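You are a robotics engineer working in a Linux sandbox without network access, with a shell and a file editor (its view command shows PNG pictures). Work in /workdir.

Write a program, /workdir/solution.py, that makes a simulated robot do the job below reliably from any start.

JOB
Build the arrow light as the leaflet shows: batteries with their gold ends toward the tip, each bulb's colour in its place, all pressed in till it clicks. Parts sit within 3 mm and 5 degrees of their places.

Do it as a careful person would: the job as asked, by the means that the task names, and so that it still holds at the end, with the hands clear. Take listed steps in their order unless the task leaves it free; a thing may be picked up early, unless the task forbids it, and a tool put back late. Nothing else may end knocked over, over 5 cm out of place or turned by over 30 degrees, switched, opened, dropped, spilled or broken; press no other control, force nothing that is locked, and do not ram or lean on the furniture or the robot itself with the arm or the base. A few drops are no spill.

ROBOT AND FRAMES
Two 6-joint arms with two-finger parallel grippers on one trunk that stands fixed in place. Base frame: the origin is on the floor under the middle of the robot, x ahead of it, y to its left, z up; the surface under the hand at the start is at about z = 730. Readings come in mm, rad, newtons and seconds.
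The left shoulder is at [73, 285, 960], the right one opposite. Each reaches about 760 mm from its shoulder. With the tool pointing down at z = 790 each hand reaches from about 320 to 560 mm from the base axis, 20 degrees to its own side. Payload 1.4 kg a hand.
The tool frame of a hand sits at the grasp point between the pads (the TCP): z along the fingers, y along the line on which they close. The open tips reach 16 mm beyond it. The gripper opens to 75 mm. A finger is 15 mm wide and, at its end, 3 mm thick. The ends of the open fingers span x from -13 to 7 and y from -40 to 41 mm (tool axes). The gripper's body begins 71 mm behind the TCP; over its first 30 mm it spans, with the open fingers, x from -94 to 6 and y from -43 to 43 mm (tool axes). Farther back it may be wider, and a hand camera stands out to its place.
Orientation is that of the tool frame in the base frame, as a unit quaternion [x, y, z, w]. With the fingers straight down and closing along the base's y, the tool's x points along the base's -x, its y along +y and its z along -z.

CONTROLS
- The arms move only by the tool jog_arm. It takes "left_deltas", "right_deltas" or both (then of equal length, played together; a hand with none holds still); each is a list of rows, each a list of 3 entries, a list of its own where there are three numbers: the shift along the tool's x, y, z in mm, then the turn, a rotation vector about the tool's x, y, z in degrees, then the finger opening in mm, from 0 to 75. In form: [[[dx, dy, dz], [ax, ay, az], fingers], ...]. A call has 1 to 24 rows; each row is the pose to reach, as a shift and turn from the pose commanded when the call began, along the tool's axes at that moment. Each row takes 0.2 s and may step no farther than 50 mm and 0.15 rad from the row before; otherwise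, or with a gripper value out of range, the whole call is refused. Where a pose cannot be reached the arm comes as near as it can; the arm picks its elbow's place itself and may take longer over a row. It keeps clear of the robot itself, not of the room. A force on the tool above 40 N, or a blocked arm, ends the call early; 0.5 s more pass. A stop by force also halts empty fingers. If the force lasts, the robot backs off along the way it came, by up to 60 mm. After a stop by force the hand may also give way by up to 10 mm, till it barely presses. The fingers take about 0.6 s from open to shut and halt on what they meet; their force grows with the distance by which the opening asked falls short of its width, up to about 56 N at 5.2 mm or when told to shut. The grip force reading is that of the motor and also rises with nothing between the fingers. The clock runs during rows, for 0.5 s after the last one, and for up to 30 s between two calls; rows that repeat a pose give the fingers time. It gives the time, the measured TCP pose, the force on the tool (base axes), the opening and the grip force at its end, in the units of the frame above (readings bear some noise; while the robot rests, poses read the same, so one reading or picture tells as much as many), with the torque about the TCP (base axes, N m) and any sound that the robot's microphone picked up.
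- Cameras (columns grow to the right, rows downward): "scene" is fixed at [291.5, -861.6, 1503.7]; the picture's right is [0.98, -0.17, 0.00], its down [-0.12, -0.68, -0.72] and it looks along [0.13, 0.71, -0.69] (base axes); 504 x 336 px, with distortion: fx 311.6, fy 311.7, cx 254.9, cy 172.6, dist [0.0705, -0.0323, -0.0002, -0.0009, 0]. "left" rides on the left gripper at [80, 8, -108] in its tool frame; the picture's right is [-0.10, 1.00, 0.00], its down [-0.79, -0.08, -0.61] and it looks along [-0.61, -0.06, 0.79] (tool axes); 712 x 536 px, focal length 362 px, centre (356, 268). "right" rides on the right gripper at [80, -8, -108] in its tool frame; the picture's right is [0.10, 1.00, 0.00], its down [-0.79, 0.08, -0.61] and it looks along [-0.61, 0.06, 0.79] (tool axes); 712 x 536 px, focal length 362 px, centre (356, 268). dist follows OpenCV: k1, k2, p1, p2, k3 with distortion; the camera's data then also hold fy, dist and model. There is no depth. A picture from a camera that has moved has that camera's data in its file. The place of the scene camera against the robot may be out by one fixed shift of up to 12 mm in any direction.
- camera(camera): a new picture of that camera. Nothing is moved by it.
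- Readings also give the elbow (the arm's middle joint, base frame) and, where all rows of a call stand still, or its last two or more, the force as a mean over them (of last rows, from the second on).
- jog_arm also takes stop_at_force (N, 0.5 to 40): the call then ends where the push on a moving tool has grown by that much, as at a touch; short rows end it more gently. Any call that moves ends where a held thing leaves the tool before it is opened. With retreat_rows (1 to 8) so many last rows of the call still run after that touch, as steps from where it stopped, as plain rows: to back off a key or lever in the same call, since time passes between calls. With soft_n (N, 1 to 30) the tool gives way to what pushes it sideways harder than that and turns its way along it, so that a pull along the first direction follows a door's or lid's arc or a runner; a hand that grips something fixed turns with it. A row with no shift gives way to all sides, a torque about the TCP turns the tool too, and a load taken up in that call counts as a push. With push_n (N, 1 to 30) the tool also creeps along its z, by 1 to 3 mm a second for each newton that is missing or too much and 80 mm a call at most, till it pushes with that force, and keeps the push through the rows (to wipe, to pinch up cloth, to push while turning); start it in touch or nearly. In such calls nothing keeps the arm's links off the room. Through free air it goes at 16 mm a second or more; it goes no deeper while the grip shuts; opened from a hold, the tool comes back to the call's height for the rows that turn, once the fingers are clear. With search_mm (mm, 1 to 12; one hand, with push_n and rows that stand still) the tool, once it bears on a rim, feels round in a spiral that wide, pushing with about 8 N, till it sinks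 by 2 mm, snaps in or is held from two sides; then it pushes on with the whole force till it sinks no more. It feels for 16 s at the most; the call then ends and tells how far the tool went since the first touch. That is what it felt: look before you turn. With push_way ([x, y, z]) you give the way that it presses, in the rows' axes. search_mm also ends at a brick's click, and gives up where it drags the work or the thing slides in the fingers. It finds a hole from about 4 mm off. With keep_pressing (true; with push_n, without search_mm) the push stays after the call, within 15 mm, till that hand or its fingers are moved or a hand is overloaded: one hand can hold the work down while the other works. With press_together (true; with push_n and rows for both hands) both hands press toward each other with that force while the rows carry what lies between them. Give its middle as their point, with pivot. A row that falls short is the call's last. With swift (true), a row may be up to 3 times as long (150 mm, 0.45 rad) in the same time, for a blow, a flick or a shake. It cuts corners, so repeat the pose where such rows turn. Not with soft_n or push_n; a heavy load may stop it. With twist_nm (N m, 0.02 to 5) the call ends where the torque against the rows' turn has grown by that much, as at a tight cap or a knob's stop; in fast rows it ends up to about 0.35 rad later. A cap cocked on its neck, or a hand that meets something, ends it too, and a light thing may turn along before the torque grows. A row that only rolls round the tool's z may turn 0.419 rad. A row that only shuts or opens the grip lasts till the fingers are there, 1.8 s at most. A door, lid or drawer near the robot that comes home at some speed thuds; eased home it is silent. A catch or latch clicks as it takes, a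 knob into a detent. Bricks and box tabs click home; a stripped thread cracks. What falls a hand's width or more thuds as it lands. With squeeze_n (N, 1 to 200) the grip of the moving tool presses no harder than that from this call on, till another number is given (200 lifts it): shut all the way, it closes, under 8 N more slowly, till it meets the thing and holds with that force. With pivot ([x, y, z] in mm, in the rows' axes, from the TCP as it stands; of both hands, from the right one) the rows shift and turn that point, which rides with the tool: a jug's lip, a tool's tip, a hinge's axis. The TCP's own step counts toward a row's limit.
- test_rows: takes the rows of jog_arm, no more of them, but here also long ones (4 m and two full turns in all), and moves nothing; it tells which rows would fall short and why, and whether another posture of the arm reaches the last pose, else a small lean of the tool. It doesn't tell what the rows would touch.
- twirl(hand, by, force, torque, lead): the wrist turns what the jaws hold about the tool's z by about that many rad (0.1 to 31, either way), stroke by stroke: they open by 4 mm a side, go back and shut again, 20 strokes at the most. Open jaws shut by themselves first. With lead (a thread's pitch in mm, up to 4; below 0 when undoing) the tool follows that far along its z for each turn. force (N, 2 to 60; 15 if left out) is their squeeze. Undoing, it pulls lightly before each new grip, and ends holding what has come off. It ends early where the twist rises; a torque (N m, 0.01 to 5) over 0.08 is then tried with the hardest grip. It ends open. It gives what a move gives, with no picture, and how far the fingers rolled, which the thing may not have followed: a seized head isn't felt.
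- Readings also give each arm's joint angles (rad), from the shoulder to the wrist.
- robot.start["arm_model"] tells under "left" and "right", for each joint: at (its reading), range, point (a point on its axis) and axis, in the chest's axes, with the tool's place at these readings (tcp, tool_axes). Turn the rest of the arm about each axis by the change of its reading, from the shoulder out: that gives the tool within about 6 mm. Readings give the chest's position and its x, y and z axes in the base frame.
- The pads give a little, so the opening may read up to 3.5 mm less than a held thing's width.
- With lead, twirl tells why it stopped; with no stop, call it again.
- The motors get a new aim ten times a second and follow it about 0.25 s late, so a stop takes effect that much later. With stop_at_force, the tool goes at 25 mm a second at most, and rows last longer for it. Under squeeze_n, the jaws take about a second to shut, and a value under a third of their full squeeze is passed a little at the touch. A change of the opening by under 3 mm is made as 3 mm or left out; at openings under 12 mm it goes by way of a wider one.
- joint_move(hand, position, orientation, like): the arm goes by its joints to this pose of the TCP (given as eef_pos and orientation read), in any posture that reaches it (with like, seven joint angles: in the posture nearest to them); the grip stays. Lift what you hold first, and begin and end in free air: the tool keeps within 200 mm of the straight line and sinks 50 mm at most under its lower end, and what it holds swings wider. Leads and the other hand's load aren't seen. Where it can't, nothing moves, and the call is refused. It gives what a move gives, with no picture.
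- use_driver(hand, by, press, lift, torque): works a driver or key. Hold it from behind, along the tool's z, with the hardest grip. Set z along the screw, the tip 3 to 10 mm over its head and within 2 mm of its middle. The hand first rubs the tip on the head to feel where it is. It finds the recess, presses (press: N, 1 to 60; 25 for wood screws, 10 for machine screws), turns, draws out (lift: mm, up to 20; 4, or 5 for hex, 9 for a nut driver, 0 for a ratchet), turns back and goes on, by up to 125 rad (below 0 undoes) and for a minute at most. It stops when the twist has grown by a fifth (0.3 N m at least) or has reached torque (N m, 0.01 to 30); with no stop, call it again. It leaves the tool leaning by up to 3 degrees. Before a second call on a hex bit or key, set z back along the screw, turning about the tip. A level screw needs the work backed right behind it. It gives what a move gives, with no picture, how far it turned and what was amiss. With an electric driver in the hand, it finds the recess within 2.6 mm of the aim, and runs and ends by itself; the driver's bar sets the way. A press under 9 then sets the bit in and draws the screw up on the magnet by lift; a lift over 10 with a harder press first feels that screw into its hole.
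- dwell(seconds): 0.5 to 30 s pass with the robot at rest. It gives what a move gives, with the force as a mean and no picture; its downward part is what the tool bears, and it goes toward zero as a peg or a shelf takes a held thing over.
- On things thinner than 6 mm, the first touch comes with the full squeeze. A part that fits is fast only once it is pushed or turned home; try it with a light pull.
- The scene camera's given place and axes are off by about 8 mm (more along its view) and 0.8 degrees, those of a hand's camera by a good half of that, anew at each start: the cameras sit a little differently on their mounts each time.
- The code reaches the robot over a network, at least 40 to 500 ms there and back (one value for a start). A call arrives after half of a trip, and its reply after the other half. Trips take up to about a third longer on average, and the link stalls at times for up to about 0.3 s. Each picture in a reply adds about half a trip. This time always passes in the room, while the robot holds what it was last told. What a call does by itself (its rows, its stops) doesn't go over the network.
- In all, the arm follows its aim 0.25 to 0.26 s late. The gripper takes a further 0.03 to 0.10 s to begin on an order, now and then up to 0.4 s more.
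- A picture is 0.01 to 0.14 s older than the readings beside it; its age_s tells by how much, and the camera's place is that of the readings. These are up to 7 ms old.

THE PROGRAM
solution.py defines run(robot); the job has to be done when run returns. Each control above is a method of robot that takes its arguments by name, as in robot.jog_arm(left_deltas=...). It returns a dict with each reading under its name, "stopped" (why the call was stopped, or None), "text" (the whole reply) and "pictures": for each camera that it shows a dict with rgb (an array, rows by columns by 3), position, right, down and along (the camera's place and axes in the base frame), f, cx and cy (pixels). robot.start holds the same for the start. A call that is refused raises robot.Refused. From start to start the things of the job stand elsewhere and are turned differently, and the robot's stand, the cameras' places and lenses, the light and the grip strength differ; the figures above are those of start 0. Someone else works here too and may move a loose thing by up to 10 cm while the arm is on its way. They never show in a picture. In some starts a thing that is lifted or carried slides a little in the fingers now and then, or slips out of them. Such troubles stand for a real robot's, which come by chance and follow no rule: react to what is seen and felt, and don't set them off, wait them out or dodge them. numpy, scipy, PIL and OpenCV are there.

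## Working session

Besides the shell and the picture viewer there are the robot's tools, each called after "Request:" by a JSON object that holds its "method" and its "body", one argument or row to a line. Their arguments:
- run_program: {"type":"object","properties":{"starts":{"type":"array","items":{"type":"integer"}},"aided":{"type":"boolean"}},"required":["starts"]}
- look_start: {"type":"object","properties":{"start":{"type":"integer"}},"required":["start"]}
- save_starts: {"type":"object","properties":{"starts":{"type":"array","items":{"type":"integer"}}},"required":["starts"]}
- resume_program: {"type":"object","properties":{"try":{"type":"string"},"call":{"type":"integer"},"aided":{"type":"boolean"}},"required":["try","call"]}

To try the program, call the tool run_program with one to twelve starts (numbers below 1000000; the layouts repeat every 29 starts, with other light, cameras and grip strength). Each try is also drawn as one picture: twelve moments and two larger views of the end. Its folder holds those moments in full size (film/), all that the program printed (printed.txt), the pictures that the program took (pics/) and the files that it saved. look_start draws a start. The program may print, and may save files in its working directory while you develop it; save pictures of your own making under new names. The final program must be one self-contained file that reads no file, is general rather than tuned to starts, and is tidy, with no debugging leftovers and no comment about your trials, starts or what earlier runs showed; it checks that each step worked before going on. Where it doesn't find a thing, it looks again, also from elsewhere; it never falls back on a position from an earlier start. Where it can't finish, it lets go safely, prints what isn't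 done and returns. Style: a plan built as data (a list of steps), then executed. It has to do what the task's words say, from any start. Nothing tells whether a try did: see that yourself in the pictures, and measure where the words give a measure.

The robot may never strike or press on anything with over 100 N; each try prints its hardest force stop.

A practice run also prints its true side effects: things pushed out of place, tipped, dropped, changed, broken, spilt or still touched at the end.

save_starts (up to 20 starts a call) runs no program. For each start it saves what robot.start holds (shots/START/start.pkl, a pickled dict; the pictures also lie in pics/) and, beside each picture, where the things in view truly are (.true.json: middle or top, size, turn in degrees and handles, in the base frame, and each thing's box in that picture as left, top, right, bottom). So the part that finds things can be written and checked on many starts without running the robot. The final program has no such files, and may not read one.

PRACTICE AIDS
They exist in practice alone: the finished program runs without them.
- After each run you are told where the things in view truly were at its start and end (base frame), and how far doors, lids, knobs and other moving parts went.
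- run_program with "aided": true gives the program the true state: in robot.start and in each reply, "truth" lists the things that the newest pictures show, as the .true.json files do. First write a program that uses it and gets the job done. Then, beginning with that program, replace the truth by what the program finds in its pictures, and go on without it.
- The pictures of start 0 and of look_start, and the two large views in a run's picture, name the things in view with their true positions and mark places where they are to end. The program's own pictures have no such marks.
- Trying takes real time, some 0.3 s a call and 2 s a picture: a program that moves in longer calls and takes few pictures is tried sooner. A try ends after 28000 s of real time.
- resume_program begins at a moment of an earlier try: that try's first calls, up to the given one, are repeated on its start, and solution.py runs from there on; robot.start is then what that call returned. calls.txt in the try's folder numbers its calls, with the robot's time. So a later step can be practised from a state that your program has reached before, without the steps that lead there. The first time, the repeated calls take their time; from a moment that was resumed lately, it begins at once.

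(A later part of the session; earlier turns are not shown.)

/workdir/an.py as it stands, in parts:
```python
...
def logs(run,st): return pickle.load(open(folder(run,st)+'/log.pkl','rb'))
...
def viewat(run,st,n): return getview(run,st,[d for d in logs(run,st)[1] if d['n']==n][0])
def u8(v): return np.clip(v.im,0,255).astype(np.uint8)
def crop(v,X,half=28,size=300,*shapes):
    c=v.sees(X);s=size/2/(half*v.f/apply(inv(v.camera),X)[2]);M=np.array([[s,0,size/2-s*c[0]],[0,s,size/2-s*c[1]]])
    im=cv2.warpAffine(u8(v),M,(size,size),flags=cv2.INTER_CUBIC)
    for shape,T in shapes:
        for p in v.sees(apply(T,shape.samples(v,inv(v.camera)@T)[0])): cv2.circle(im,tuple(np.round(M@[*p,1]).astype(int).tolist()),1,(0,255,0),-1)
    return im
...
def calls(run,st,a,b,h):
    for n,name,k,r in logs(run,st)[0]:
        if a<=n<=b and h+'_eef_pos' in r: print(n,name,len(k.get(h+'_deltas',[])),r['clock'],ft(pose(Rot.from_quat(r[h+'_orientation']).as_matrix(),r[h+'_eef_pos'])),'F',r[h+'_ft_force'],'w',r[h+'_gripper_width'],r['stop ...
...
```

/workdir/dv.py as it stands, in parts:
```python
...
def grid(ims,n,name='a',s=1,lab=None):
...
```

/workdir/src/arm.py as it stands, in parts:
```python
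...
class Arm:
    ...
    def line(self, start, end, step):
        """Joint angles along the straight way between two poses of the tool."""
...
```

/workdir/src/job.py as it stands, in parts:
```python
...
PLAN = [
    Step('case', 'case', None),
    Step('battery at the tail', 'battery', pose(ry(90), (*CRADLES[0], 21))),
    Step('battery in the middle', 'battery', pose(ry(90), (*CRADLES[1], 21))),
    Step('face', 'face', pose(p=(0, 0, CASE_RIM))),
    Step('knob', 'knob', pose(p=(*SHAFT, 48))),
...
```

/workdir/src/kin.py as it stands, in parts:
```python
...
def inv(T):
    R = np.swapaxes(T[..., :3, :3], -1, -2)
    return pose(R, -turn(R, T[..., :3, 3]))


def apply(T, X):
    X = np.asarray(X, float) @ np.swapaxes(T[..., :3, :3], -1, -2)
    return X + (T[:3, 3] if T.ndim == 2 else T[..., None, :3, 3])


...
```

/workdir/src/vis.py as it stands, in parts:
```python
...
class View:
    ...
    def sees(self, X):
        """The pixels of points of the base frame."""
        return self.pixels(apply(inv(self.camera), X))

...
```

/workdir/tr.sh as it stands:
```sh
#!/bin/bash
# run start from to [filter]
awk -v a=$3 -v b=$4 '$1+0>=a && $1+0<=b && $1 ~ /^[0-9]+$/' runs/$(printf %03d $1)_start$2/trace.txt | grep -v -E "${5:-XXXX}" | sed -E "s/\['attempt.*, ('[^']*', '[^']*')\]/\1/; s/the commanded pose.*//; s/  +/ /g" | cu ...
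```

```bash
cd /workdir && cat > t30.py <<'E'
exec(open('an.py').read())
ims=[]
for n in (92,101,112,121,132):
    try:
        v=viewat(29,12,n)
    except Exception as e: print(n,e); continue
    C=v.d['things']['case']
    ims.append(crop(v,(C@PLAN[1].seat)[:3,3],55,420))
    for t in v.d['truth']:
        if 'battery' in t['name'] or 'case' in t['name']: print(n,t)
    print(apply(C,[[-93.5,0,21]]))
grid(ims,3)
calls(29,12,90,130,'right')
E
python3 t30.py; cat dv.py | head -30
```

```text
92 {'name': 'arrow light case', 'centre': [322.0, 0.0, 754.0], 'size': [285.0, 200.0, 48.0], 'yaw': 72.0, 'tilt': 0, 'foot_top_z': [730.0, 778.0]}
92 {'name': 'blue and gold battery', 'centre': [295.0, -90.0, 802.0], 'size': [50.0, 14.0, 14.0], 'yaw': 71.0, 'tilt': 4, 'foot_top_z': [793.0, 811.0]}
[[292.86 -89.2  751.  ]]
101 {'name': 'arrow light case', 'centre': [322.0, 0.0, 754.0], 'size': [285.0, 200.0, 48.0], 'yaw': 72.0, 'tilt': 0, 'foot_top_z': [730.0, 778.0]}
101 {'name': 'blue and gold battery', 'centre': [293.0, -89.0, 758.0], 'size': [50.0, 14.0, 14.0], 'yaw': 71.0, 'tilt': 17, 'foot_top_z': [744.0, 772.0]}
[[292.8  -89.38 751.  ]]
112 {'name': 'arrow light case', 'centre': [322.0, 0.0, 754.0], 'size': [285.0, 200.0, 48.0], 'yaw': 72.0, 'tilt': 0, 'foot_top_z': [730.0, 778.0]}
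112 {'name': 'blue and gold battery', 'centre': [292.0, -89.0, 757.0], 'size': [50.0, 14.0, 14.0], 'yaw': 74.0, 'tilt': 19, 'foot_top_z': [742.0, 772.0]}
[[293.08 -89.54 751.  ]]
121 {'name': 'arrow light case', 'centre': [322.0, 0.0, 754.0], 'size': [285.0, 200.0, 48.0], 'yaw': 72.0, 'tilt': 0, 'foot_top_z': [730.0, 778.0]}
121 {'name': 'blue and gold battery', 'centre': [292.0, -89.0, 757.0], 'size': [50.0, 14.0, 14.0], 'yaw': 74.0, 'tilt': 19, 'foot_top_z': [742.0, 772.0]}
[[292.97 -89.59 751.  ]]
132 {'name': 'arrow light case', 'centre': [322.0, 0.0, 754.0], 'size': [285.0, 200.0, 48.0], 'yaw': 72.0, 'tilt': 0, 'foot_top_z': [730.0, 778.0]}
132 {'name': 'blue and gold battery', 'centre': [292.0, -89.0, 757.0], 'size': [50.0, 14.0, 14.0], 'yaw': 74.0, 'tilt': 20, 'foot_top_z': [742.0, 772.0]}
[[292.71 -89.88 751.  ]]
90 jog_arm 7 201.1 [297.8 -94.3 814.7] lean8 roll0 yaw73 F [0.2, 0.2, 1.2] w 13.0  
91 joint_move 0 202.2 [298.2 -94.  814.6] lean8 roll0 yaw73 F [-0.6, 1.3, 1.4] w 13.0  
93 jog_arm 8 205.3 [296.  -94.  787.6] lean8 roll0 yaw73 F [1.2, 0.0, 1.9] w 13.0  
94 jog_arm 6 207.3 [294.8 -95.5 777.9] lean8 roll0 yaw73 F [0.2, 0.0, 6.8] w 13.0  
95 jog_arm 3 212.1 [296.  -94.3 768.7] lean8 roll0 yaw72 F [-0.3, 0.5, 2.8] w 13.0 stopped in row 3 (right hand): it sank and bears again, or is held from two sides; the commanded pose is now the measured one 
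96 joint_move 0 213.1 [296.2 -94.5 768.8] lean8 roll0 yaw72 F [-0.7, 0.1, 0.1] w 13.0  
97 jog_arm 4 214.9 [296.3 -94.5 768.8] lean8 roll0 yaw72 F [-0.3, -0.6, -0.6] w 21.2  
98 jog_arm 8 217.3 [295.2 -97.7 804.1] lean8 roll0 yaw72 F [-0.1, -0.9, -2.0] w 21.2  
99 jog_arm 7 219.6 [295.  -90.  809.5] lean-2 roll0 yaw74 F [0.5, -0.6, 1.4] w 8.3  
100 joint_move 0 220.6 [295.1 -89.8 809.3] lean-2 roll0 yaw74 F [0.3, -0.9, 1.0] w 8.3  
102 jog_arm 7 223.4 [297.1 -91.2 789.8] lean-2 roll0 yaw74 F [0.0, 0.8, 1.6] w 8.3  
103 jog_arm 6 225.4 [297.  -90.3 782.7] lean-2 roll-0 yaw74 F [0.1, -0.4, 2.3] w 8.3  
104 jog_arm 3 226.8 [296.4 -90.1 781.9] lean-2 roll-0 yaw74 F [-0.4, -0.7, 6.0] w 8.3  
105 jog_arm 3 228.3 [296.  -89.9 781.4] lean-2 roll-0 yaw74 F [0.9, -0.4, 11.6] w 8.3  
106 jog_arm 3 229.7 [295.8 -90.  780.8] lean-2 roll-0 yaw74 F [1.3, -0.4, 17.8] w 8.6  
107 jog_arm 3 231.2 [295.8 -90.2 780.5] lean-2 roll-0 yaw74 F [0.7, 0.6, 23.5] w 8.6  
108 jog_arm 2 232.4 [296.9 -90.3 782. ] lean-2 roll-0 yaw74 F [-0.2, 0.9, 5.4] w 8.6  
109 jog_arm 7 234.6 [295.4 -93.2 809.5] lean-2 roll-0 yaw74 F [-1.1, -0.6, -2.3] w 8.3  
110 jog_arm 6 236.7 [295.3 -94.1 809.2] lean-2 roll0 yaw74 F [0.1, -0.3, 0.5] w 8.3  
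111 joint_move 0 237.7 [295.6 -93.9 809. ] lean-2 roll0 yaw74 F [0.2, 0.2, 1.8] w 8.3  
113 jog_arm 7 240.5 [296.4 -92.1 789.1] lean-2 roll-0 yaw74 F [1.1, -0.1, 0.7] w 8.3  
114 jog_arm 5 242.4 [295.8 -93.9 784.1] lean-3 roll0 yaw74 F [-1.1, -0.5, 4.4] w 8.3  
115 jog_arm 3 243.8 [294.3 -92.7 783.8] lean-3 roll0 yaw74 F [-0.5, 0.5, 5.8] w 8.3  
116 jog_arm 3 245.2 [293.8 -92.4 783.4] lean-3 roll0 yaw74 F [0.7, -1.0, 13.6] w 8.3  
117 jog_arm 2 246.4 [294.8 -93.1 784.3] lean-3 roll0 yaw74 F [-0.6, 0.7, 5.4] w 8.3  
118 jog_arm 7 248.6 [293.  -96.  811.6] lean-3 roll0 yaw74 F [-0.1, -0.3, -1.4] w 8.3  
119 jog_arm 6 250.7 [296.2 -93.7 810.1] lean-2 roll0 yaw74 F [0.0, 0.5, 0.1] w 8.3  
120 joint_move 0 251.7 [296.6 -93.4 809.9] lean-2 roll0 yaw74 F [0.2, -0.2, 0.9] w 8.3  
122 jog_arm 7 254.6 [295.8 -91.6 789.5] lean-2 roll-0 yaw74 F [0.8, -0.1, 1.1] w 8.3  
123 jog_arm 5 256.4 [297.4 -91.8 782.5] lean-2 roll0 yaw73 F [-0.4, 0.4, 3.1] w 8.3  
124 jog_arm 3 257.9 [296.7 -90.3 781.7] lean-2 roll0 yaw74 F [0.5, -0.4, 6.4] w 8.3  
125 jog_arm 3 259.3 [296.4 -90.1 781.2] lean-2 roll0 yaw74 F [0.8, 0.1, 12.0] w 8.3  
126 jog_arm 3 260.8 [296.4 -90.1 781.1] lean-2 roll0 yaw74 F [0.9, 0.0, 17.5] w 8.6  
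127 jog_arm 3 262.2 [296.4 -90.2 780.8] lean-2 roll0 yaw74 F [0.8, 0.3, 23.3] w 8.6  
128 jog_arm 2 263.4 [297.5 -90.8 781.8] lean-2 roll-0 yaw74 F [0.3, 1.1, 4.9] w 8.6  
129 jog_arm 7 265.6 [295.5 -94.  809.3] lean-2 roll0 yaw74 F [-0.6, -0.1, -1.4] w 8.3  
130 jog_arm 11 268.7 [275.5 -57.1 871.6] lean-20 roll3 yaw106 F [-2.1, -3.0, 0.0] w 8.3  
import sys; sys.path.insert(0,'/workdir/src')
import pickle,cv2,numpy as np,glob
np.set_printoptions(precision=2,suppress=True,linewidth=180)
def load(run,st='*'):
    return pickle.load(open(glob.glob(f'/workdir/runs/{run:03d}_start{st}/log.pkl')[0],'rb'))
def pic(L,i,cam=None):
    P=L[i][2]['pictures']; cam=cam or list(P)[0]; p=dict(P[cam]); p['rgb']=cv2.imdecode(p['rgb'],1); p['cam']=cam; return p
def pics(L): return [i for i,l in enumerate(L) if l[0]=='camera']
def grid(ims,n,name='a',s=1,lab=None):
    ims=[cv2.resize(np.ascontiguousarray(i[...,::-1]),None,fx=s,fy=s,interpolation=cv2.INTER_CUBIC if s>=1 else cv2.INTER_AREA) for i in ims]
    H=max(i.shape[0] for i in ims);W=max(i.shape[1] for i in ims)
    ims=[np.pad(i,((0,H-i.shape[0]),(0,W-i.shape[1]),(0,0))) for i in ims]
    if lab:
        for i,l in zip(ims,lab): cv2.putText(i,str(l),(4,16),0,.55,(255,0,255),2)
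    while len(ims)%n: ims.append(ims[0]*0)
    cv2.imwrite(f'/workdir/v/{name}.png',np.vstack([np.hstack(ims[i:i+n]) for i in range(0,len(ims),n)]))
```

View /workdir/v/a.png

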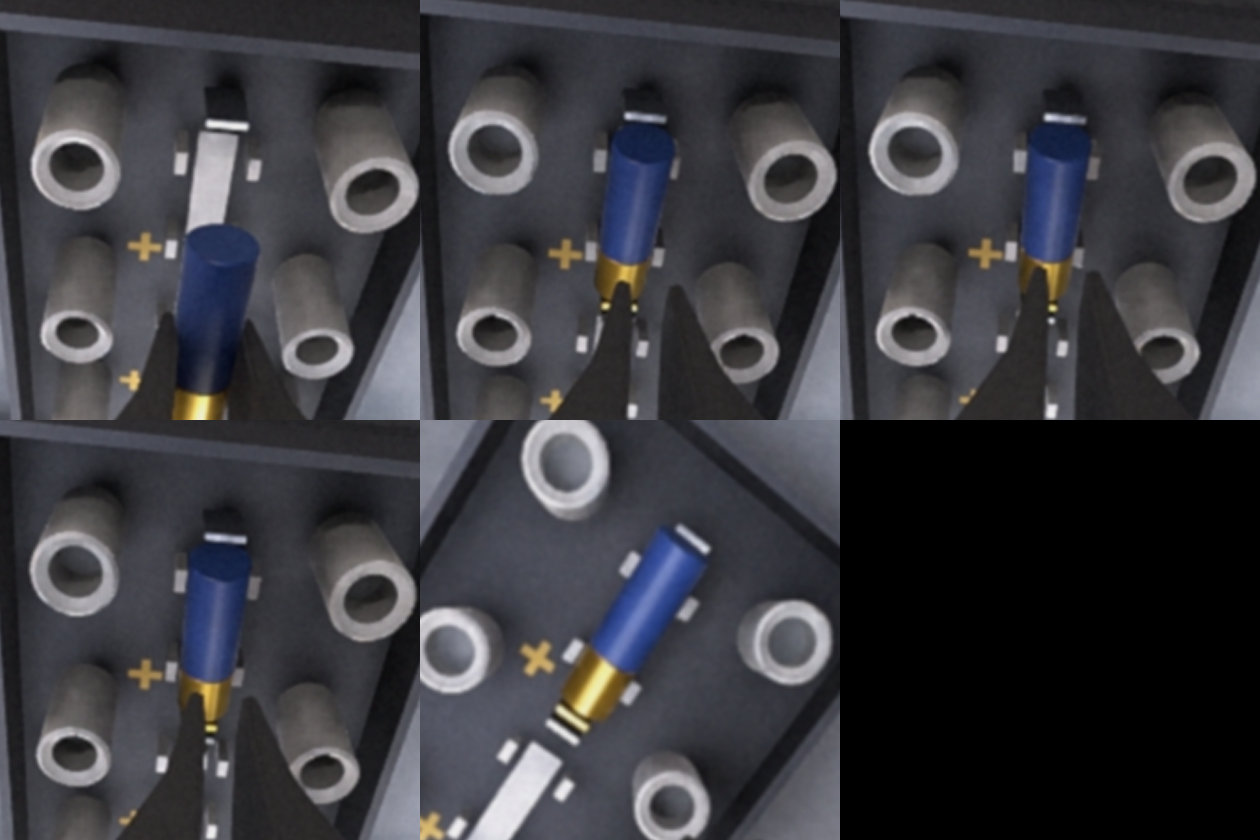

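```bash
cd /workdir && cat > t31.py <<'E'
exec(open('an.py').read())
# orthographic rectifications of the empty cradles at several heights
def rect(v,C,z,u0=-130,u1=0,w=14,s=9):
    U,V=np.meshgrid(np.arange(u0,u1,1/s),np.arange(w,-w,-1/s))
    px=v.sees(apply(C,np.c_[U.ravel(),V.ravel(),np.full(U.size,z)])).reshape(*U.shape,2).astype(np.float32)
    im=cv2.remap(u8(v),px[...,0],px[...,1],cv2.INTER_CUBIC)
    for u in (-93.5,-35.5):
        for d in (-25,25): x=int((u+d-u0)*s); cv2.line(im,(x,0),(x,40),(0,255,0),1)
    return im
L=[]
for st in (0,7,10,12,17,23):
    for d in logs(29,st)[1]:
        if 'case' in d['found'] and not d['closed']:
            C=d['things']['case']; c=apply(inv(C),d['camera'][:3,3])
            if np.linalg.norm(c-[-64,0,20])<215 and d['n']<100: L.append((st,d['n'],c.round(),d['held'] and d['held'][0]))
for l in L: print(l)
E
python3 t31.py
```

```text
(0, 95, array([  5.,  12., 178.]), 'battery')
(10, 46, array([ 81., -33., 173.]), None)
(12, 50, array([ 80.,  21., 178.]), None)
(12, 92, array([-198.,  -20.,  179.]), 'battery')
(17, 50, array([-94.,  48., 204.]), None)
(17, 87, array([-15.,  12., 182.]), 'battery')
(17, 95, array([-15.,  11., 176.]), 'battery')
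```

```bash
cd /workdir && cat > t31.py <<'E'
exec(open('an.py').read())
def rect(v,C,z,u0=-128,u1=0,w=7,s=10):
    U,V=np.meshgrid(np.arange(u0,u1,1/s),np.arange(w,-w,-1/s))
    px=v.sees(apply(C,np.c_[U.ravel(),V.ravel(),np.full(U.size,z)])).reshape(*U.shape,2).astype(np.float32)
    im=cv2.remap(u8(v),px[...,0],px[...,1],cv2.INTER_CUBIC)
    for u in (-93.5,-35.5):
        for d in (-25,25): x=int((u+d-u0)*s); cv2.line(im,(x,0),(x,30),(0,255,0),1)
    return im
ims=[];lab=[]
for z in (26,28,30):
  for st,n in ((12,50),(17,50),(12,92)):
    v=viewat(29,st,n); ims.append(rect(v,v.d['things']['case'],z));lab.append(f'{z} {st} {n}')
grid(ims,1,lab=lab)
E
python3 t31.py
```

```text
(no output)
```

View /workdir/v/a.png

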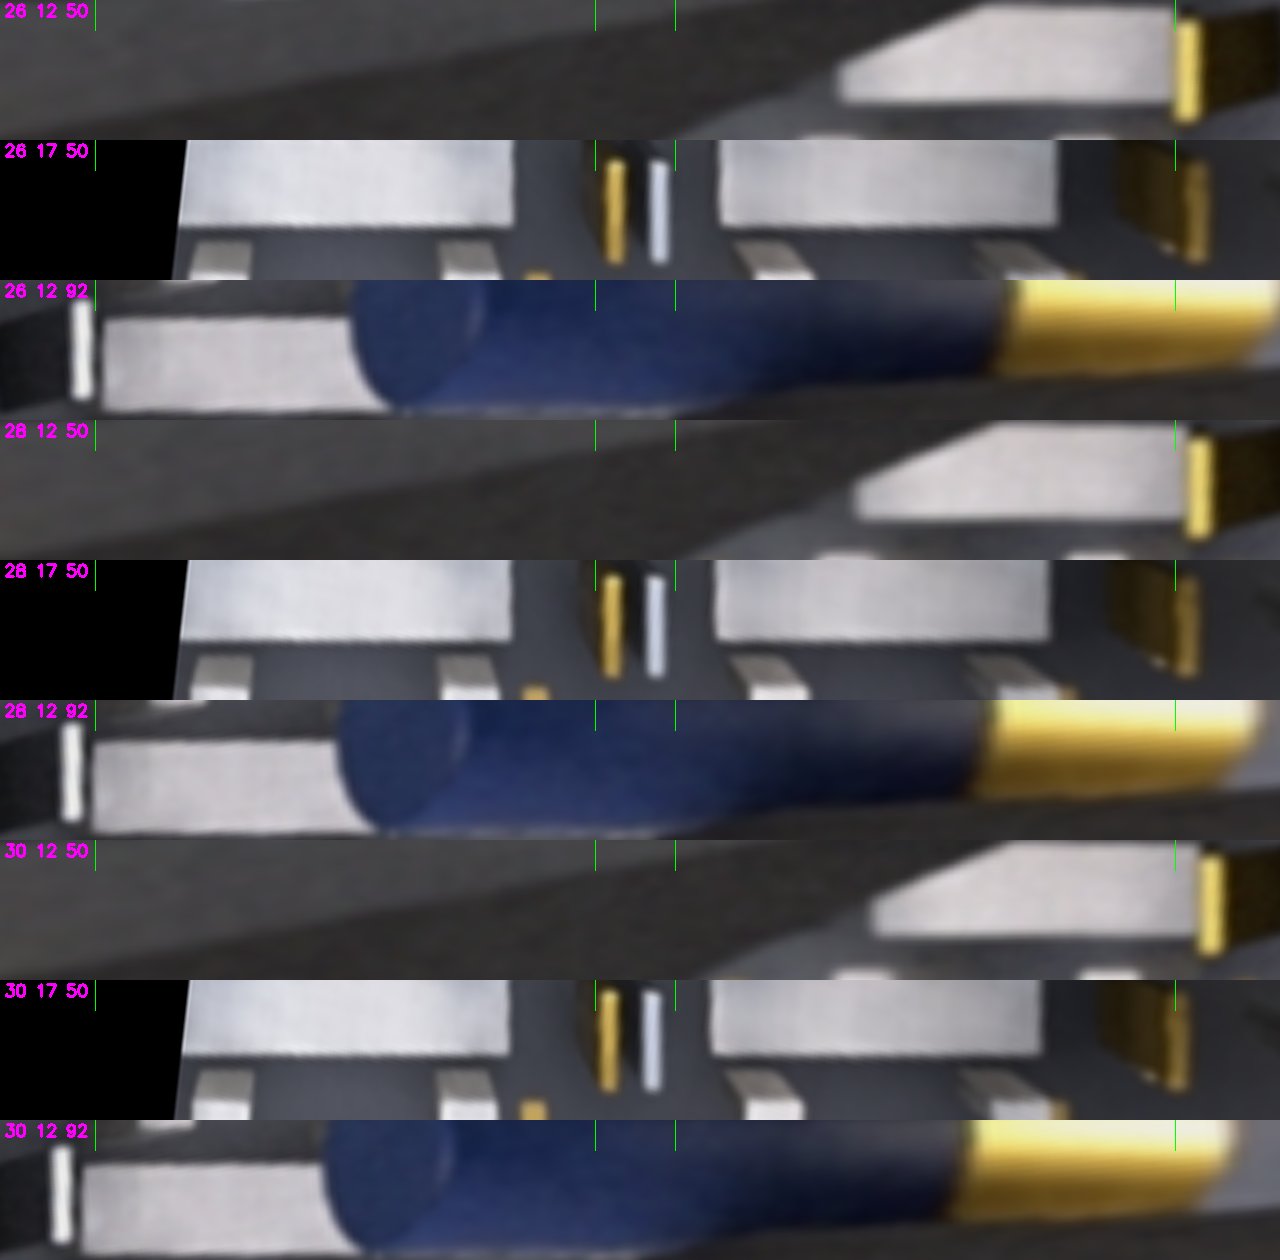

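```bash
cd /workdir && ./tr.sh 29 10 100 345 'reach|look |shows' | cut -c1-160 | awk '!/height_over/ || NR%1==0' | sed -n 1,150p
```

```text
 100 192 feel w13.0 [11.7 0.3 13.1] z[-1.0, -0.0, -0.05] x[-0.05, -0.03, 1.0] err[ 1.1 -0.9 -0.9]
 100 192 set_aside 
 103 197 feel w13.0 [12.1 0.2 11.7] z[-1.0, 0.0, 0.03] x[0.03, -0.03, 1.0] err[-0. 2.8 -2. ]
 107 205 set_aside battery [ 310. -290. 737.] ax[0.94, -0.34, 0.0] flat=False s1000
 110 208 inspect battery [ 310. -293.2 735.8] ax[0.94, -0.34, 0.0] flat=True s33 err[-1. 0.8 -1.2]
 113 212 close_on right battery [ 310.7 -294.3 736.2] ax[0.94, -0.34, 0.0] flat=True s33 err[-0.3 -0.3 -0.8] tool [ 308.8 -293.6 747.2] lean0 roll0 yaw-20 cost 
 117 219 height_over 0.3 F[-1.5 0.3 2.9]
 119 223 close_on width 13.2 G [-3.4 -0. 10.7] z[-1.0, -0.0, -0.01] x[-0.01, 0.0, 1.0]
 120 223 feel w13.2 [-4.5 0.1 11.1] z[-1.0, 0.0, 0.02] x[0.02, 0.0, 1.0] err[ 1.2 -0.6 1.4]
 123 228 feel w13.2 [-4. -0.2 9.9] z[-1.0, -0.0, 0.02] x[0.02, 0.0, 1.0] err[-2.1 0.9 0.1]
 123 228 FAILED the battery cannot go in as it is held 'put_in:2068', 'line_up:2029'
 123 228 recover held True width 13.2
 124 230 set_aside 
 128 238 feel w13.2 [-4. -0. 10.3] z[-1.0, 0.01, 0.04] x[0.04, 0.0, 1.0] err[ 0.4 0.4 -0.5]
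 132 246 set_aside battery [ 340. -330. 737.] ax[0.77, 0.64, 0.0] flat=False s1000
 135 249 inspect battery [ 337.7 -329.6 735.4] ax[0.76, 0.65, 0.0] flat=True s35 err[-0.3 0.4 -1.6]
 138 253 close_on right battery [ 339. -328.6 735.8] ax[0.76, 0.65, -0.0] flat=True s35 err[ 1. 1.4 -1.2] tool [ 337.5 -329.9 748.3] lean0 roll0 yaw41 cost 3.0 
 140 257 height_over 0.1 F[ 0. -0.1 1.3]
 142 261 close_on width 13.2 G [-2. -0. 12.2] z[-1.0, 0.0, 0.0] x[0.0, 0.0, 1.0]
 143 261 feel w13.2 [-2.4 0.1 12.1] z[-1.0, 0.0, 0.02] x[0.02, 0.0, 1.0] err[-0. 0.4 1.7]
 147 269 feel w13.2 [-2.1 -0.3 11. ] z[-1.0, -0.01, 0.02] x[0.02, 0.0, 1.0] err[-2. 0.6 -0.6]
 147 269 lower [299.4 85.8 767.9] lean1 roll6 yaw-48
 150 274 height_over 0.8 F[-0.5 -0.2 1. ]
 151 275 height_over 0.9 F[ 0.1 -0.4 3.2]
 151 275 height_over 0.9 F[ 0.1 -0.4 3.2]
 152 276 height_over 1.4 F[-0.9 -1. 0.7]
 152 276 lower True h1.4 off[ 0.2 -0.3]
 154 280 press_home hard False
 162 290 height_over 1.8 F[0.4 0. 5.9]
 163 292 # heard: snap
 165 294 # STOP stopped in row 4 (right hand): the held thing left the tool; 
 165 294 FAILED stopped in row 4 (right hand): the held thing left the tool; 
 165 294 recover held False width 8.0
 170 299 ======== 2 battery in the middle cpu 29
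 173 305 inspect battery [ 434. -494.9 733.1] ax[0.29, 0.95, 0.09] flat=False s42 err[ 1. -1.9 -3.9]
 173 305 FAILED no way to take the battery 'fetch:2003', 'pick_up:1962'
 173 305 recover held False width 8.0
 176 310 inspect battery [ 433.3 -493.3 736.2] ax[0.31, 0.95, 0.0] flat=True s30 err[ 0.3 -0.3 -0.8]
 180 317 close_on right battery [ 433.3 -491.2 734.6] ax[0.31, 0.95, -0.0] flat=True s30 err[ 0.3 1.8 -2.4] tool [ 432. -495.2 746.6] lean10 roll0 yaw72 cost 10
 183 323 height_over 1.6 F[ 0.2 -1.2 1.2]
 185 327 close_on width 13.2 G [-1.7 0. 13.7] z[-0.98, 0.0, 0.18] x[0.18, 0.01, 0.98]
 186 327 feel w13.2 [-5.2 0.2 15.3] z[-0.99, -0.0, 0.15] x[0.15, 0.01, 0.99] err[-0.2 2.9 -2.5]
 190 336 feel w13.2 [-3.8 0.1 12.5] z[-0.99, -0.0, 0.16] x[0.16, 0.01, 0.99] err[-1.1 -0.1 -1.4]
 190 336 lower [337.5 45.9 768.7] lean9 roll-6 yaw-47
 193 342 height_over 7.0 F[-0.7 -0.4 5.9]
 194 344 height_over 7.2 F[0.9 0.9 8.1]
 194 344 push (9,) {'search_mm': 5}
 195 360 height_over 3.2 F[-0.9 2.2 11.9]
 196 361 height_over 3.9 F[-0.1 -1. 5.1]
 196 361 lower True h3.9 off[-1.4 -0.3]
 198 365 press_home hard False
 204 373 height_over -1.3 F[0.7 0.3 4.4]
 205 374 # heard: snap
 207 377 press_home clicked True
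 210 380 ======== 3 face cpu 32
 218 395 inspect face [532.6 246.5 751.6] ax[-0.01, -1.0, -0.01] flat=False s379 err[-0.3 0.5 0.6] dyaw-0.7
 221 399 close_on left face [532.6 247.1 750.5] ax[-0.01, -1.0, -0.0] flat=False s379 err[-0.4 1.1 -0.5] dyaw-0.5 tool [479.3 259.5 773.7] lean0 roll-0 yaw-91 c
 223 402 height_over -0.6 F[ 0.5 -0.1 0.4]
 225 407 close_on width 2.4 G [-12.9 53.5 22.2] z[0.0, 0.0, -1.0] x[-1.0, 0.0, -0.0]
 226 407 feel w2.4 [-13.5 53.4 22.2] z[-0.0, -0.0, -1.0] x[-1.0, 0.0, 0.0] err[-0.1 -0.2 0.3] dyaw-0.4
 236 420 feel w2.4 [-13.6 53.3 22. ] z[-0.0, 0.0, -1.0] x[-1.0, 0.0, 0.0] err[-1.4 0.2 0.1] dyaw-0.0
 236 420 lower [315.9 -11.8 785.8] lean0 roll0 yaw-48
 238 425 height_over 10.8 F[ 0.8 -1.9 4.2]
 238 425 push (9,) {'search_mm': 5}
 239 441 height_over 10.4 F[ 3.9 -3.5 8. ]
 240 442 height_over 8.6 F[-0.4 0.3 -1. ]
 240 442 lower False h8.6 off[-2.1 -0. ]
 251 456 feel w2.4 [-13.2 53.3 22.2] z[-0.03, 0.0, -1.0] x[-1.0, 0.0, 0.03] err[-1.4 -0.7 -0.2] dyaw-0.2
 251 456 lower [315.9 -12.6 785.6] lean2 roll0 yaw-48
 253 460 height_over 10.1 F[ 0.9 -2. 3.7]
 253 460 push (9,) {'search_mm': 5}
 254 470 # STOP stopped in row 3 (left hand): it sank and bears again, or is held from two sides; 
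 254 470 height_over 1.2 F[0.2 0.1 0.7]
 255 471 height_over 1.3 F[ 0.7 1.1 -0.7]
 255 471 lower True h1.3 off[-2.1 -0.8]
 260 481 ======== 4 knob cpu 34
 263 486 inspect knob [521.6 417. 740.5] ax[-0.0, -0.0, 1.0] flat=True s33 err[-1.4 -2. 0.5]
 267 495 close_on left knob [522.4 419.1 741.1] ax[-0.0, -0.01, 1.0] flat=True s33 err[-0.6 0.1 1.1] tool [522.4 420.3 750.3] lean-5 roll0 yaw-90 cost 1.4 hold 
 271 501 height_over -0.1 F[ 2.9 0.9 -1.1]
 273 505 close_on width 21.0 G [-0.7 -0. 9.2] z[0.07, -0.0, -1.0] x[0.29, 0.96, 0.02]
 274 505 feel w21.0 [ 0.3 -0.1 9.3] z[0.04, -0.0, -1.0] x[0.26, 0.96, 0.01] err[-0.5 0.5 1.5]
 277 510 feel w21.0 [ 0.5 -0.2 9. ] z[0.04, -0.01, -1.0] x[0.24, 0.97, -0.0] err[-0. -0.5 -1. ]
 277 510 lower [399.5 -28.3 788. ] lean-2 roll-1 yaw-146
 281 517 height_over 10.2 F[-1.3 -0.9 4.2]
 281 517 push (9,) {'search_mm': 5}
 282 534 height_over 10.5 F[ 2.4 -1.1 12.3]
 283 534 height_over 8.7 F[-1.1 0.1 1.9]
 283 534 lower False h8.7 off[ -7.4 -10. ]
 286 538 feel w21.0 [ 0.6 -0.2 8.9] z[0.04, -0.02, -1.0] x[0.25, 0.97, -0.01] err[ 0.1 -1.4 0.4]
 286 538 lower [399.9 -28.5 787.8] lean-2 roll-1 yaw-146
 289 544 height_over 9.7 F[ 0.3 -0.5 5.3]
 289 544 push (9,) {'search_mm': 5}
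 290 560 height_over 9.9 F[-1.8 4.2 8. ]
 291 561 height_over 9.4 F[-1. 0.3 1.4]
 291 561 lower False h9.4 off[-0.3 -3.7]
 294 564 feel w21.0 [ 0.5 -0.3 8.9] z[0.04, -0.02, -1.0] x[0.24, 0.97, -0.01] err[-0.2 -0.2 0.2]
 294 564 lower [399.8 -28.4 787.9] lean-2 roll-1 yaw-147
 298 571 height_over 10.1 F[-0.6 -0.7 6.4]
 298 571 push (9,) {'search_mm': 5}
 299 588 height_over 10.4 F[-0.9 4.3 8.7]
 300 588 height_over 9.3 F[0.1 0. 0.3]
 300 588 lower False h9.3 off[-1.4 -4.9]
 303 592 feel w21.0 [ 0.6 -0.3 8.9] z[0.03, -0.02, -1.0] x[0.23, 0.97, -0.01] err[ 0.3 -0.3 -0.5]
 303 592 lower [402.3 -26.7 787.8] lean-2 roll-1 yaw-146
 307 599 height_over 10.4 F[-1. -0.6 6. ]
 307 599 push (9,) {'search_mm': 5}
 308 616 height_over 10.4 F[-2.2 2.5 7.5]
 309 616 height_over 9.9 F[-0.4 -0.5 1.6]
 309 616 lower False h9.9 off[-1.3 -3.3]
 312 620 feel w21.0 [ 0.6 -0.2 8.9] z[0.03, -0.02, -1.0] x[0.24, 0.97, -0.01] err[-0.2 -0.8 -0.1]
 312 620 lower [397.1 -30.3 787.8] lean-2 roll-1 yaw-146
 314 624 height_over 9.8 F[0.6 0. 6.3]
 314 624 push (9,) {'search_mm': 5}
 315 641 height_over 9.7 F[-1.2 4.4 8.3]
 316 642 height_over 8.8 F[-0.2 0.4 0.7]
 316 642 lower False h8.8 off[ 3.6 -0.6]
 317 644 FAILED the knob does not go in ['attempt:2142', 'put_in:2076']
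 317 644 recover held True width 21.0
 318 646 set_aside 
 321 650 feel w21.0 [ 0.6 -0.2 8.9] z[0.04, -0.02, -1.0] x[0.22, 0.98, -0.01] err[-1.5 -0.4 0.9]
 325 658 set_aside knob [310. 290. 740.] ax[0.0, 0.0, 1.0] flat=False s1000
 328 661 inspect knob [309.7 289.9 740.4] ax[-0.0, -0.01, 1.0] flat=True s32 err[-2.3 -0.1 0.4]
 333 674 close_on left knob [309.3 287.1 743. ] ax[0.0, 0.0, 1.0] flat=True s32 err[-2.7 -2.9 3. ] tool [309.3 285.1 752. ] lean0 roll0 yaw90 cost 0.8 hold (0, 
 335 678 height_over 0.5 F[0. 0.2 1.1]
 337 682 # STOP stopped in row 9 (left hand): the held thing left the tool; 
 337 682 FAILED stopped in row 9 (left hand): the held thing left the tool; 
 337 682 recover held True width 0.0
 338 682 drop_it 
```

```bash
cd /workdir && cat > t30.py <<'E'
exec(open('an.py').read())
ims=[];lab=[]
for d in logs(29,10)[1]:
    if d['n'] in (263,267,277,294,333) or 338<d['n']<345 or d['n'] in (491,494,504):
        v=viewat(29,10,d['n'])
        t=[t for t in d['truth'] if 'knob' in t['name']]
        print(d['n'],t)
        if t: ims.append(crop(v,np.array(t[0]['centre']),45,330));lab.append(d['n'])
grid(ims,4,lab=lab)
calls(29,10,333,340,'left')
E
python3 t30.py;  ./tr.sh 29 10 338 520 'reach|look |shows' | cut -c1-160
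```

```text
263 [{'name': 'black switch knob', 'centre': [523.0, 419.0, 740.0], 'size': [22.0, 22.0, 20.0], 'yaw': 88.0, 'tilt': 0, 'foot_top_z': [730.0, 750.0]}]
267 [{'name': 'black switch knob', 'centre': [523.0, 419.0, 740.0], 'size': [22.0, 22.0, 20.0], 'yaw': 88.0, 'tilt': 0, 'foot_top_z': [730.0, 750.0]}]
277 [{'name': 'black switch knob', 'centre': [395.0, -28.0, 813.0], 'size': [22.0, 22.0, 20.0], 'yaw': 36.0, 'tilt': 2, 'foot_top_z': [802.0, 823.0]}]
294 [{'name': 'black switch knob', 'centre': [400.0, -28.0, 811.0], 'size': [22.0, 22.0, 20.0], 'yaw': 31.0, 'tilt': 2, 'foot_top_z': [801.0, 822.0]}]
333 [{'name': 'black switch knob', 'centre': [312.0, 290.0, 740.0], 'size': [22.0, 22.0, 20.0], 'yaw': 73.0, 'tilt': 0, 'foot_top_z': [730.0, 750.0]}]
343 [{'name': 'black switch knob', 'centre': [299.0, 344.0, 740.0], 'size': [22.0, 22.0, 20.0], 'yaw': -70.0, 'tilt': 180, 'foot_top_z': [730.0, 750.0]}]
491 [{'name': 'black switch knob', 'centre': [299.0, 344.0, 740.0], 'size': [22.0, 22.0, 20.0], 'yaw': -70.0, 'tilt': 180, 'foot_top_z': [730.0, 750.0]}]
494 [{'name': 'black switch knob', 'centre': [299.0, 344.0, 740.0], 'size': [22.0, 22.0, 20.0], 'yaw': -70.0, 'tilt': 180, 'foot_top_z': [730.0, 750.0]}]
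504 [{'name': 'black switch knob', 'centre': [299.0, 344.0, 740.0], 'size': [22.0, 22.0, 20.0], 'yaw': -70.0, 'tilt': 180, 'foot_top_z': [730.0, 750.0]}]
334 jog_arm 5 675.8 [313.5 284.4 772.7] lean-1 roll3 yaw92 F [0.1, 0.6, 1.6] w 34.0  
335 jog_arm 7 677.8 [312.  284.  748.6] lean-1 roll3 yaw92 F [0.0, 0.2, 1.1] w 34.0  
336 jog_arm 4 679.4 [312.  284.  748.5] lean-1 roll3 yaw92 F [0.0, 2.8, 7.6] w 20.4  
337 jog_arm 10 681.6 [312.4 283.4 791.7] lean-1 roll3 yaw92 F [-0.1, 0.3, -1.7] w 0.0 stopped in row 9 (left hand): the held thing left the tool; the commanded pose is now the measured one 
338 joint_move 0 682.4 [311.7 283.9 791.9] lean-1 roll4 yaw92 F [-0.8, -0.5, -0.2] w 0.0  
339 jog_arm 4 684.0 [311.8 284.2 791.9] lean-1 roll4 yaw92 F [-0.2, -0.1, -0.2] w 12.0  
340 jog_arm 8 686.2 [310.  284.2 828.5] lean-1 roll4 yaw92 F [-0.9, -0.9, -1.4] w 12.0  
 338 682 drop_it 
 346 692 inspect NONE at knob [308.3 287.1 745. ] ax[0.0, 0.0, 1.0] flat=False s1000
 423 785 inspect NONE at knob [292.8 343. 740.5] ax[-0.43, 0.9, -0.01] flat=False s14
 491 867 inspect knob [299.6 344.2 740.5] ax[0.93, 0.36, -0.01] flat=False s16 err[0.6 0.2 0.5]
 494 871 FAILED the knob is not where it was 'fetch:2003', 'pick_up:1955'
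 494 871 recover held False width 34.0
 501 880 inspect knob [293.8 345.7 740.4] ax[0.13, 0.99, -0.01] flat=False s16 err[-5.2 1.7 0.4]
 504 886 FAILED the knob is not where it was 'fetch:2003', 'pick_up:1955'
 504 886 recover held False width 34.0
 511 895 inspect NONE at knob [293.8 345.7 740.4] ax[0.13, 0.99, -0.01] flat=False s16
```

View /workdir/v/a.png

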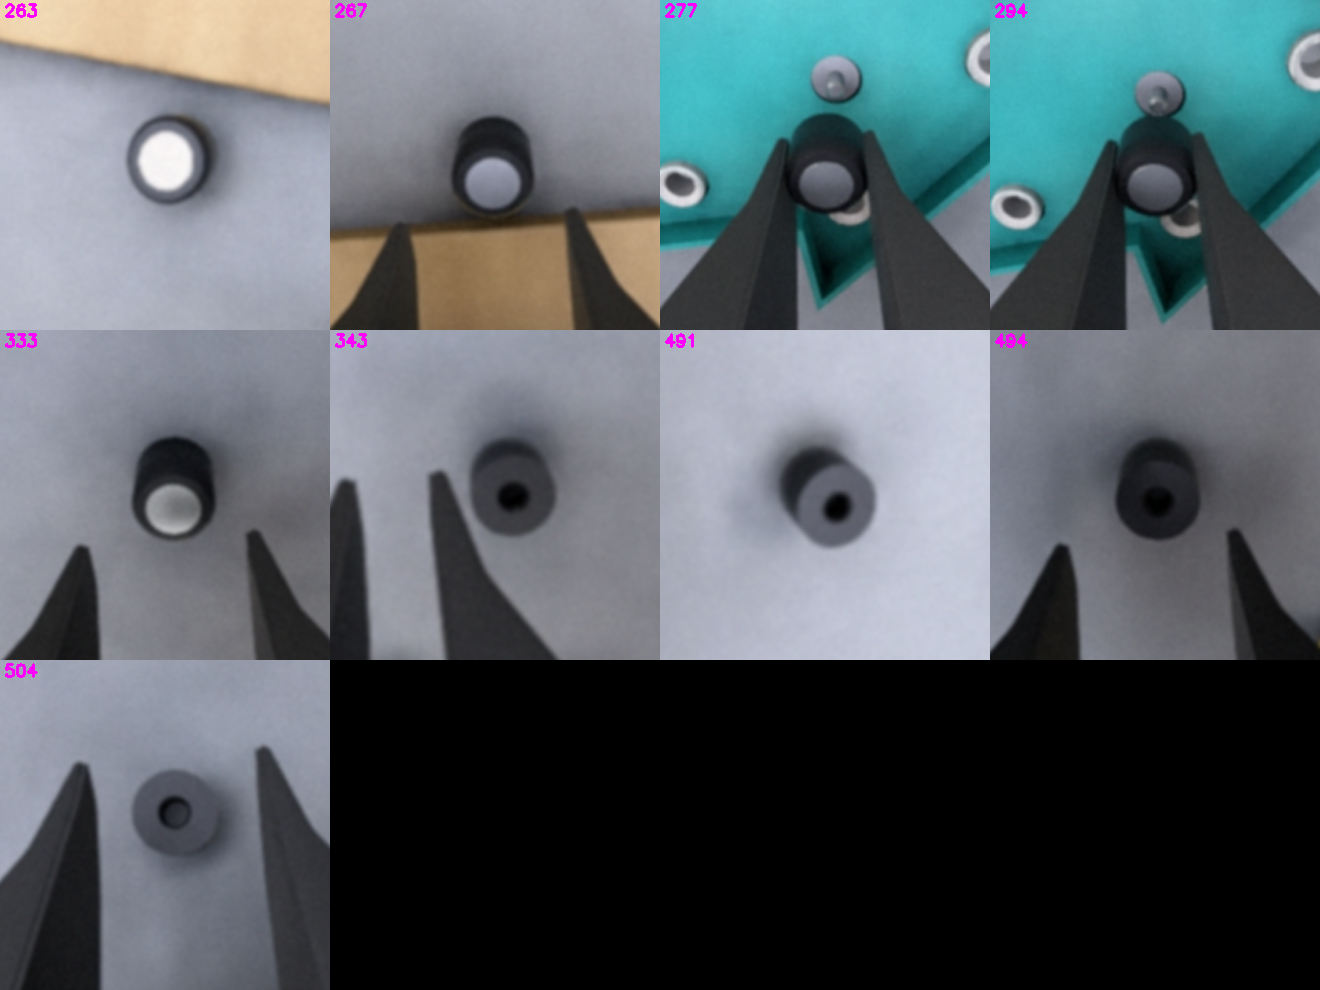

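```bash
cd /workdir && ./tr.sh 29 10 274 316 'shows|feel|push' | cut -c1-120 | head -40; for s in 17 23; do echo; echo START $s; grep -E " lower | push |snap|======" runs/029_start$s/trace.txt | sed -E 's/  +/ /g; s/lower \[.*/LOWER/; s/push.*/push/; s/cpu.*//' | awk '{$1="";$2="";printf "%s;", $0}' | sed 's/========/\n/g' | cut -c1-420; done
```

```text
 274 505 look l [] 
 277 510 look l ['case'] (364.8,11.4,-48.0) err[-1.2 -1.6 0. ] dyaw0.0
 277 510 lower [399.5 -28.3 788. ] lean-2 roll-1 yaw-146
 280 515 reach [-2.4 -1.2 -1.4] F0.9
 281 517 height_over 10.2 F[-1.3 -0.9 4.2]
 282 534 height_over 10.5 F[ 2.4 -1.1 12.3]
 283 534 height_over 8.7 F[-1.1 0.1 1.9]
 283 534 lower False h8.7 off[ -7.4 -10. ]
 286 538 look l ['case'] (365.3,11.4,-48.0) err[-0.7 -1.6 0. ] dyaw-0.0
 286 538 lower [399.9 -28.5 787.8] lean-2 roll-1 yaw-146
 288 542 reach [-1.8 -0.5 -0.5] F1.6
 289 544 height_over 9.7 F[ 0.3 -0.5 5.3]
 290 560 height_over 9.9 F[-1.8 4.2 8. ]
 291 561 height_over 9.4 F[-1. 0.3 1.4]
 291 561 lower False h9.4 off[-0.3 -3.7]
 294 564 look l ['case'] (365.2,11.5,-48.0) err[-0.8 -1.5 0. ] dyaw-0.0
 294 564 lower [399.8 -28.4 787.9] lean-2 roll-1 yaw-147
 297 569 reach [-1.3 0.3 -3.4] F0.7
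 298 571 height_over 10.1 F[-0.6 -0.7 6.4]
 299 588 height_over 10.4 F[-0.9 4.3 8.7]
 300 588 height_over 9.3 F[0.1 0. 0.3]
 300 588 lower False h9.3 off[-1.4 -4.9]
 303 592 look l ['case'] (365.3,11.6,-48.1) err[-0.7 -1.4 0. ] dyaw-0.1
 303 592 lower [402.3 -26.7 787.8] lean-2 roll-1 yaw-146
 306 597 reach [-1. -0.9 0. ] F0.2
 307 599 height_over 10.4 F[-1. -0.6 6. ]
 308 616 height_over 10.4 F[-2.2 2.5 7.5]
 309 616 height_over 9.9 F[-0.4 -0.5 1.6]
 309 616 lower False h9.9 off[-1.3 -3.3]
 312 620 look l ['case'] (365.0,11.3,-48.1) err[-1. -1.7 0. ] dyaw-0.1
 312 620 lower [397.1 -30.3 787.8] lean-2 roll-1 yaw-146
 313 622 reach [0.6 0.3 1. ] F1.3
 314 624 height_over 9.8 F[0.6 0. 6.3]
 315 641 height_over 9.7 F[-1.2 4.4 8.3]
 316 642 height_over 8.8 F[-0.2 0.4 0.7]
 316 642 lower False h8.8 off[ 3.6 -0.6]

START 17
  
 0 case;  
 1 battery at the tail;  LOWER;  push;  lower False h3.6 off[ 0.1 -1.7];  LOWER;  lower True h0.1 off[-0. -0.2];  # heard: snap;  
 2 battery in the middle;  LOWER;  lower True h2.9 off[0.4 0. ];  # heard: snap;  
 3 face;  LOWER;  push;  lower True h0.3 off[-0.4 0.7];  
 4 knob;  LOWER;  push;  lower False h12.1 off[-0.1 -3.7];  LOWER;  push;  lower False h10.2 off[ 0.8 -3.4];  LOWER;  push;  lower False h10.0 off[ 1.5 -0.1];  LOWER;  lower True h1.1 off[1.3 0.9];  # heard: snap;  
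 5 plaque;  LOWER;  lower True h2.1 off[-1.2 -0.1];  # heard: snap;  
 6 red bulb at the tail;  LOWER;  lower True h0.3 off[1.4 1.4];  # heard: snap;  
 7 red bulb at the neck;  LOWER;  push;  # heard: snap;  lower True h-0.1 off[2.1 0.1];  
 8 red bulb on the wing;  push;  LOWER;  lower True h1.7 off[-0.1 0.8];  # heard: snap;  
 9 yellow bulb right of the plaque;  LOWER;  lower True h3.2 off[2.4 5.3];  # heard: snap;  
 10 yellow bulb left of the plaque;  LOWER;  push;  lower True h2.5 off[2.8 0. ];  # heard: snap;  
 11 yellow bulb at the tip;

START 23
  
 0 case;  
 1 battery at the tail;  push;  push;  push;  LOWER;  push;  lower False h4.0 off[ 0.8 -0. ];  LOWER;  push;  lower False h5.8 off[ 3.1 -0.9];  LOWER;  push;  lower False h4.9 off[-0.5 -0.5];  LOWER;  push;  lower True h0.6 off[3.3 0.4];  push;  
 2 battery in the middle;  LOWER;  push;  lower True h3.0 off[0.9 1.3];  # heard: snap;  
 3 face;  LOWER;  push;  lower False h6.3 off[1.3 1.2];  LOWER;  push;  lower False h6.5 off[ 0.3 -0.6];  LOWER;  push;  lower False h7.9 off[ 2.6 -3.1];  LOWER;  push;  lower True h3.4 off[ 2. -2.1];  
 4 knob;  LOWER;  lower True h2.9 off[0.5 0.1];  push;  push;  
 5 plaque;  LOWER;  push;  lower False h5.3 off[2.6 0.4];  LOWER;  push;  lower False h5.2 off[0.9 0.4];  LOWER;  push;  lower False h5.5 off[1.2 0.8];  LOWER;  push;  lower False h8.9 off[0.7 1. ];  LOWER;  push;  lower False h8.7 off[3.3 0.9];  LOWER;  push;  lower True h2.1 off[ 1.2 -0.7];
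```

```bash
cd /workdir && ./tr.sh 29 17 485 515 'shows' | cut -c1-150; ./tr.sh 29 23 180 222 'shows' | cut -c1-150;
```

```text
 485 909 look r ['board'] 
 485 909 feel w25.0 [-6.9 -0.2 9. ] z[-0.58, -0.11, -0.81] x[-0.82, 0.06, 0.58] err[ 0.7 -1. -1.6]
 489 920 look r ['case'] (367.9,18.8,-35.9) err[-2.1 0.8 0. ] dyaw0.1
 489 920 feel w25.0 [-8.9 0.1 12.3] z[-0.6, 0.01, -0.8] x[-0.8, 0.08, 0.59] err[ 2.1 5.5 -2.9]
 489 920 lower [289.5 17.1 795.1] lean37 roll1 yaw61
 491 924 reach [-0.2 -0.5 -1.1] F-0.2
 492 926 height_over 11.1 F[ 0.3 -0.4 1.3]
 493 927 height_over 7.1 F[0.5 0.8 0.9]
 494 929 height_over 3.2 F[0.7 0.9 1.3]
 494 929 height_over 3.2 F[0.7 0.9 1.3]
 495 930 height_over 3.2 F[ 0.7 0. -0.8]
 495 930 lower True h3.2 off[2.4 5.3]
 497 934 press_home hard False
 500 938 look r ['case'] (368.3,18.5,-35.7) err[-1.7 0.5 0. ] dyaw0.3
 503 943 reach [-0.5 -1.1 -0.2] F-0.2
 505 946 height_over 3.1 F[ 0.2 -0.3 7. ]
 506 947 height_over 3.5 F[ 0.1 0.6 13.2]
 507 948 # heard: snap
 507 948 # STOP stopped in row 3 (right hand): the force on the tool passed its limit at 40 N (the readings are from after the stop); 
 509 951 press_home clicked True
 512 953 look r ['case'] (368.2,18.1,-35.7) err[-1.8 0.1 0. ] dyaw0.3
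 512 953 ======== 10 yellow bulb left of the plaque cpu 38
 515 958 look r ['board'] 
 515 958 inspect yellow [ 697.7 -222.3 743.6] ax[-0.27, 0.93, 0.26] flat=True s39 err[1.1 0.3 0.3]
 515 958 FAILED no way to take the yellow 'fetch:2003', 'pick_up:1962'
 515 958 recover held False width 12.0
 180 349 look r ['case'] (342.1,58.0,131.7) err[ 0.1 -2. 0. ] dyaw-0.3
 180 349 feel w13.2 [ 0.3 -0.1 8.7] z[-0.99, 0.01, -0.11] x[-0.11, 0.01, 0.99] err[ 0.6 -2.3 1.1]
 180 349 lower [403.4 -10.9 765.6] lean-7 roll-0 yaw130
 181 351 reach [-0.6 0.1 -0.7] F1.5
 182 353 height_over 5.0 F[-1.1 -0.1 4.7]
 183 354 height_over 5.4 F[-0.7 -1.5 7.6]
 183 354 push (9,) {'search_mm': 5}
 184 371 height_over 5.2 F[1.4 2.2 8.7]
 185 372 height_over 4.9 F[-0.6 0. 2. ]
 185 372 lower False h4.9 off[-0.5 -0.5]
 188 375 look r ['case'] (341.6,58.5,131.8) err[-0.4 -1.5 0. ] dyaw-0.2
 188 375 feel w13.2 [-0. -0. 9.3] z[-0.99, 0.01, -0.14] x[-0.14, 0.01, 0.99] err[-0.1 -2.1 0.6]
 188 375 lower [404.9 -12.6 766.2] lean-8 roll-1 yaw131
 189 377 reach [-0.2 -0.8 0.5] F0.6
 190 379 height_over 7.6 F[-0.4 -0.4 4.3]
 190 379 push (9,) {'search_mm': 5}
 191 396 # STOP stopped in row 3 (right hand): it sank and bears again, or is held from two sides; 
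 191 396 height_over 1.0 F[-1.3 -0.5 3.4]
 192 397 height_over 0.6 F[-0.2 -0.6 0.7]
 192 397 lower True h0.6 off[3.3 0.4]
 194 400 press_home hard False
 197 403 look r ['case'] (342.3,58.9,131.8) err[ 0.3 -1.1 0. ] dyaw-0.2
 198 406 reach [0.5 0.5 1.3] F1.2
 200 408 height_over 2.0 F[-0.3 1.1 4.9]
 201 410 # STOP stopped in row 3 (right hand): the force on the tool passed its limit at 40 N (the readings are from after the stop); 
 203 412 press_home clicked False
 203 412 press_home hard True
 206 415 look r ['case'] (342.5,58.5,131.8) err[ 0.5 -1.5 0. ] dyaw-0.2
 208 418 reach [-0.9 0.1 0. ] F-0.2
 210 421 height_over 1.7 F[0. 0.5 4.9]
 211 422 height_over 2.1 F[-1.3 0.5 11.5]
 212 423 height_over 2.0 F[-0.8 -0.4 16.8]
 213 424 height_over 2.1 F[-1.1 -1.1 21.6]
 214 426 height_over -1.4 F[-3.6 3. 27.9]
 215 427 height_over -4.1 F[-1.2 1.5 30.1]
 216 428 height_over -7.2 F[-0.9 2.1 32.4]
 216 428 height_over -7.2 F[-0.9 2.1 32.4]
 217 430 # STOP stopped in row 4 (right hand): the held thing left the tool; 
 218 432 press_home clicked False
 218 432 press_home hard True
```

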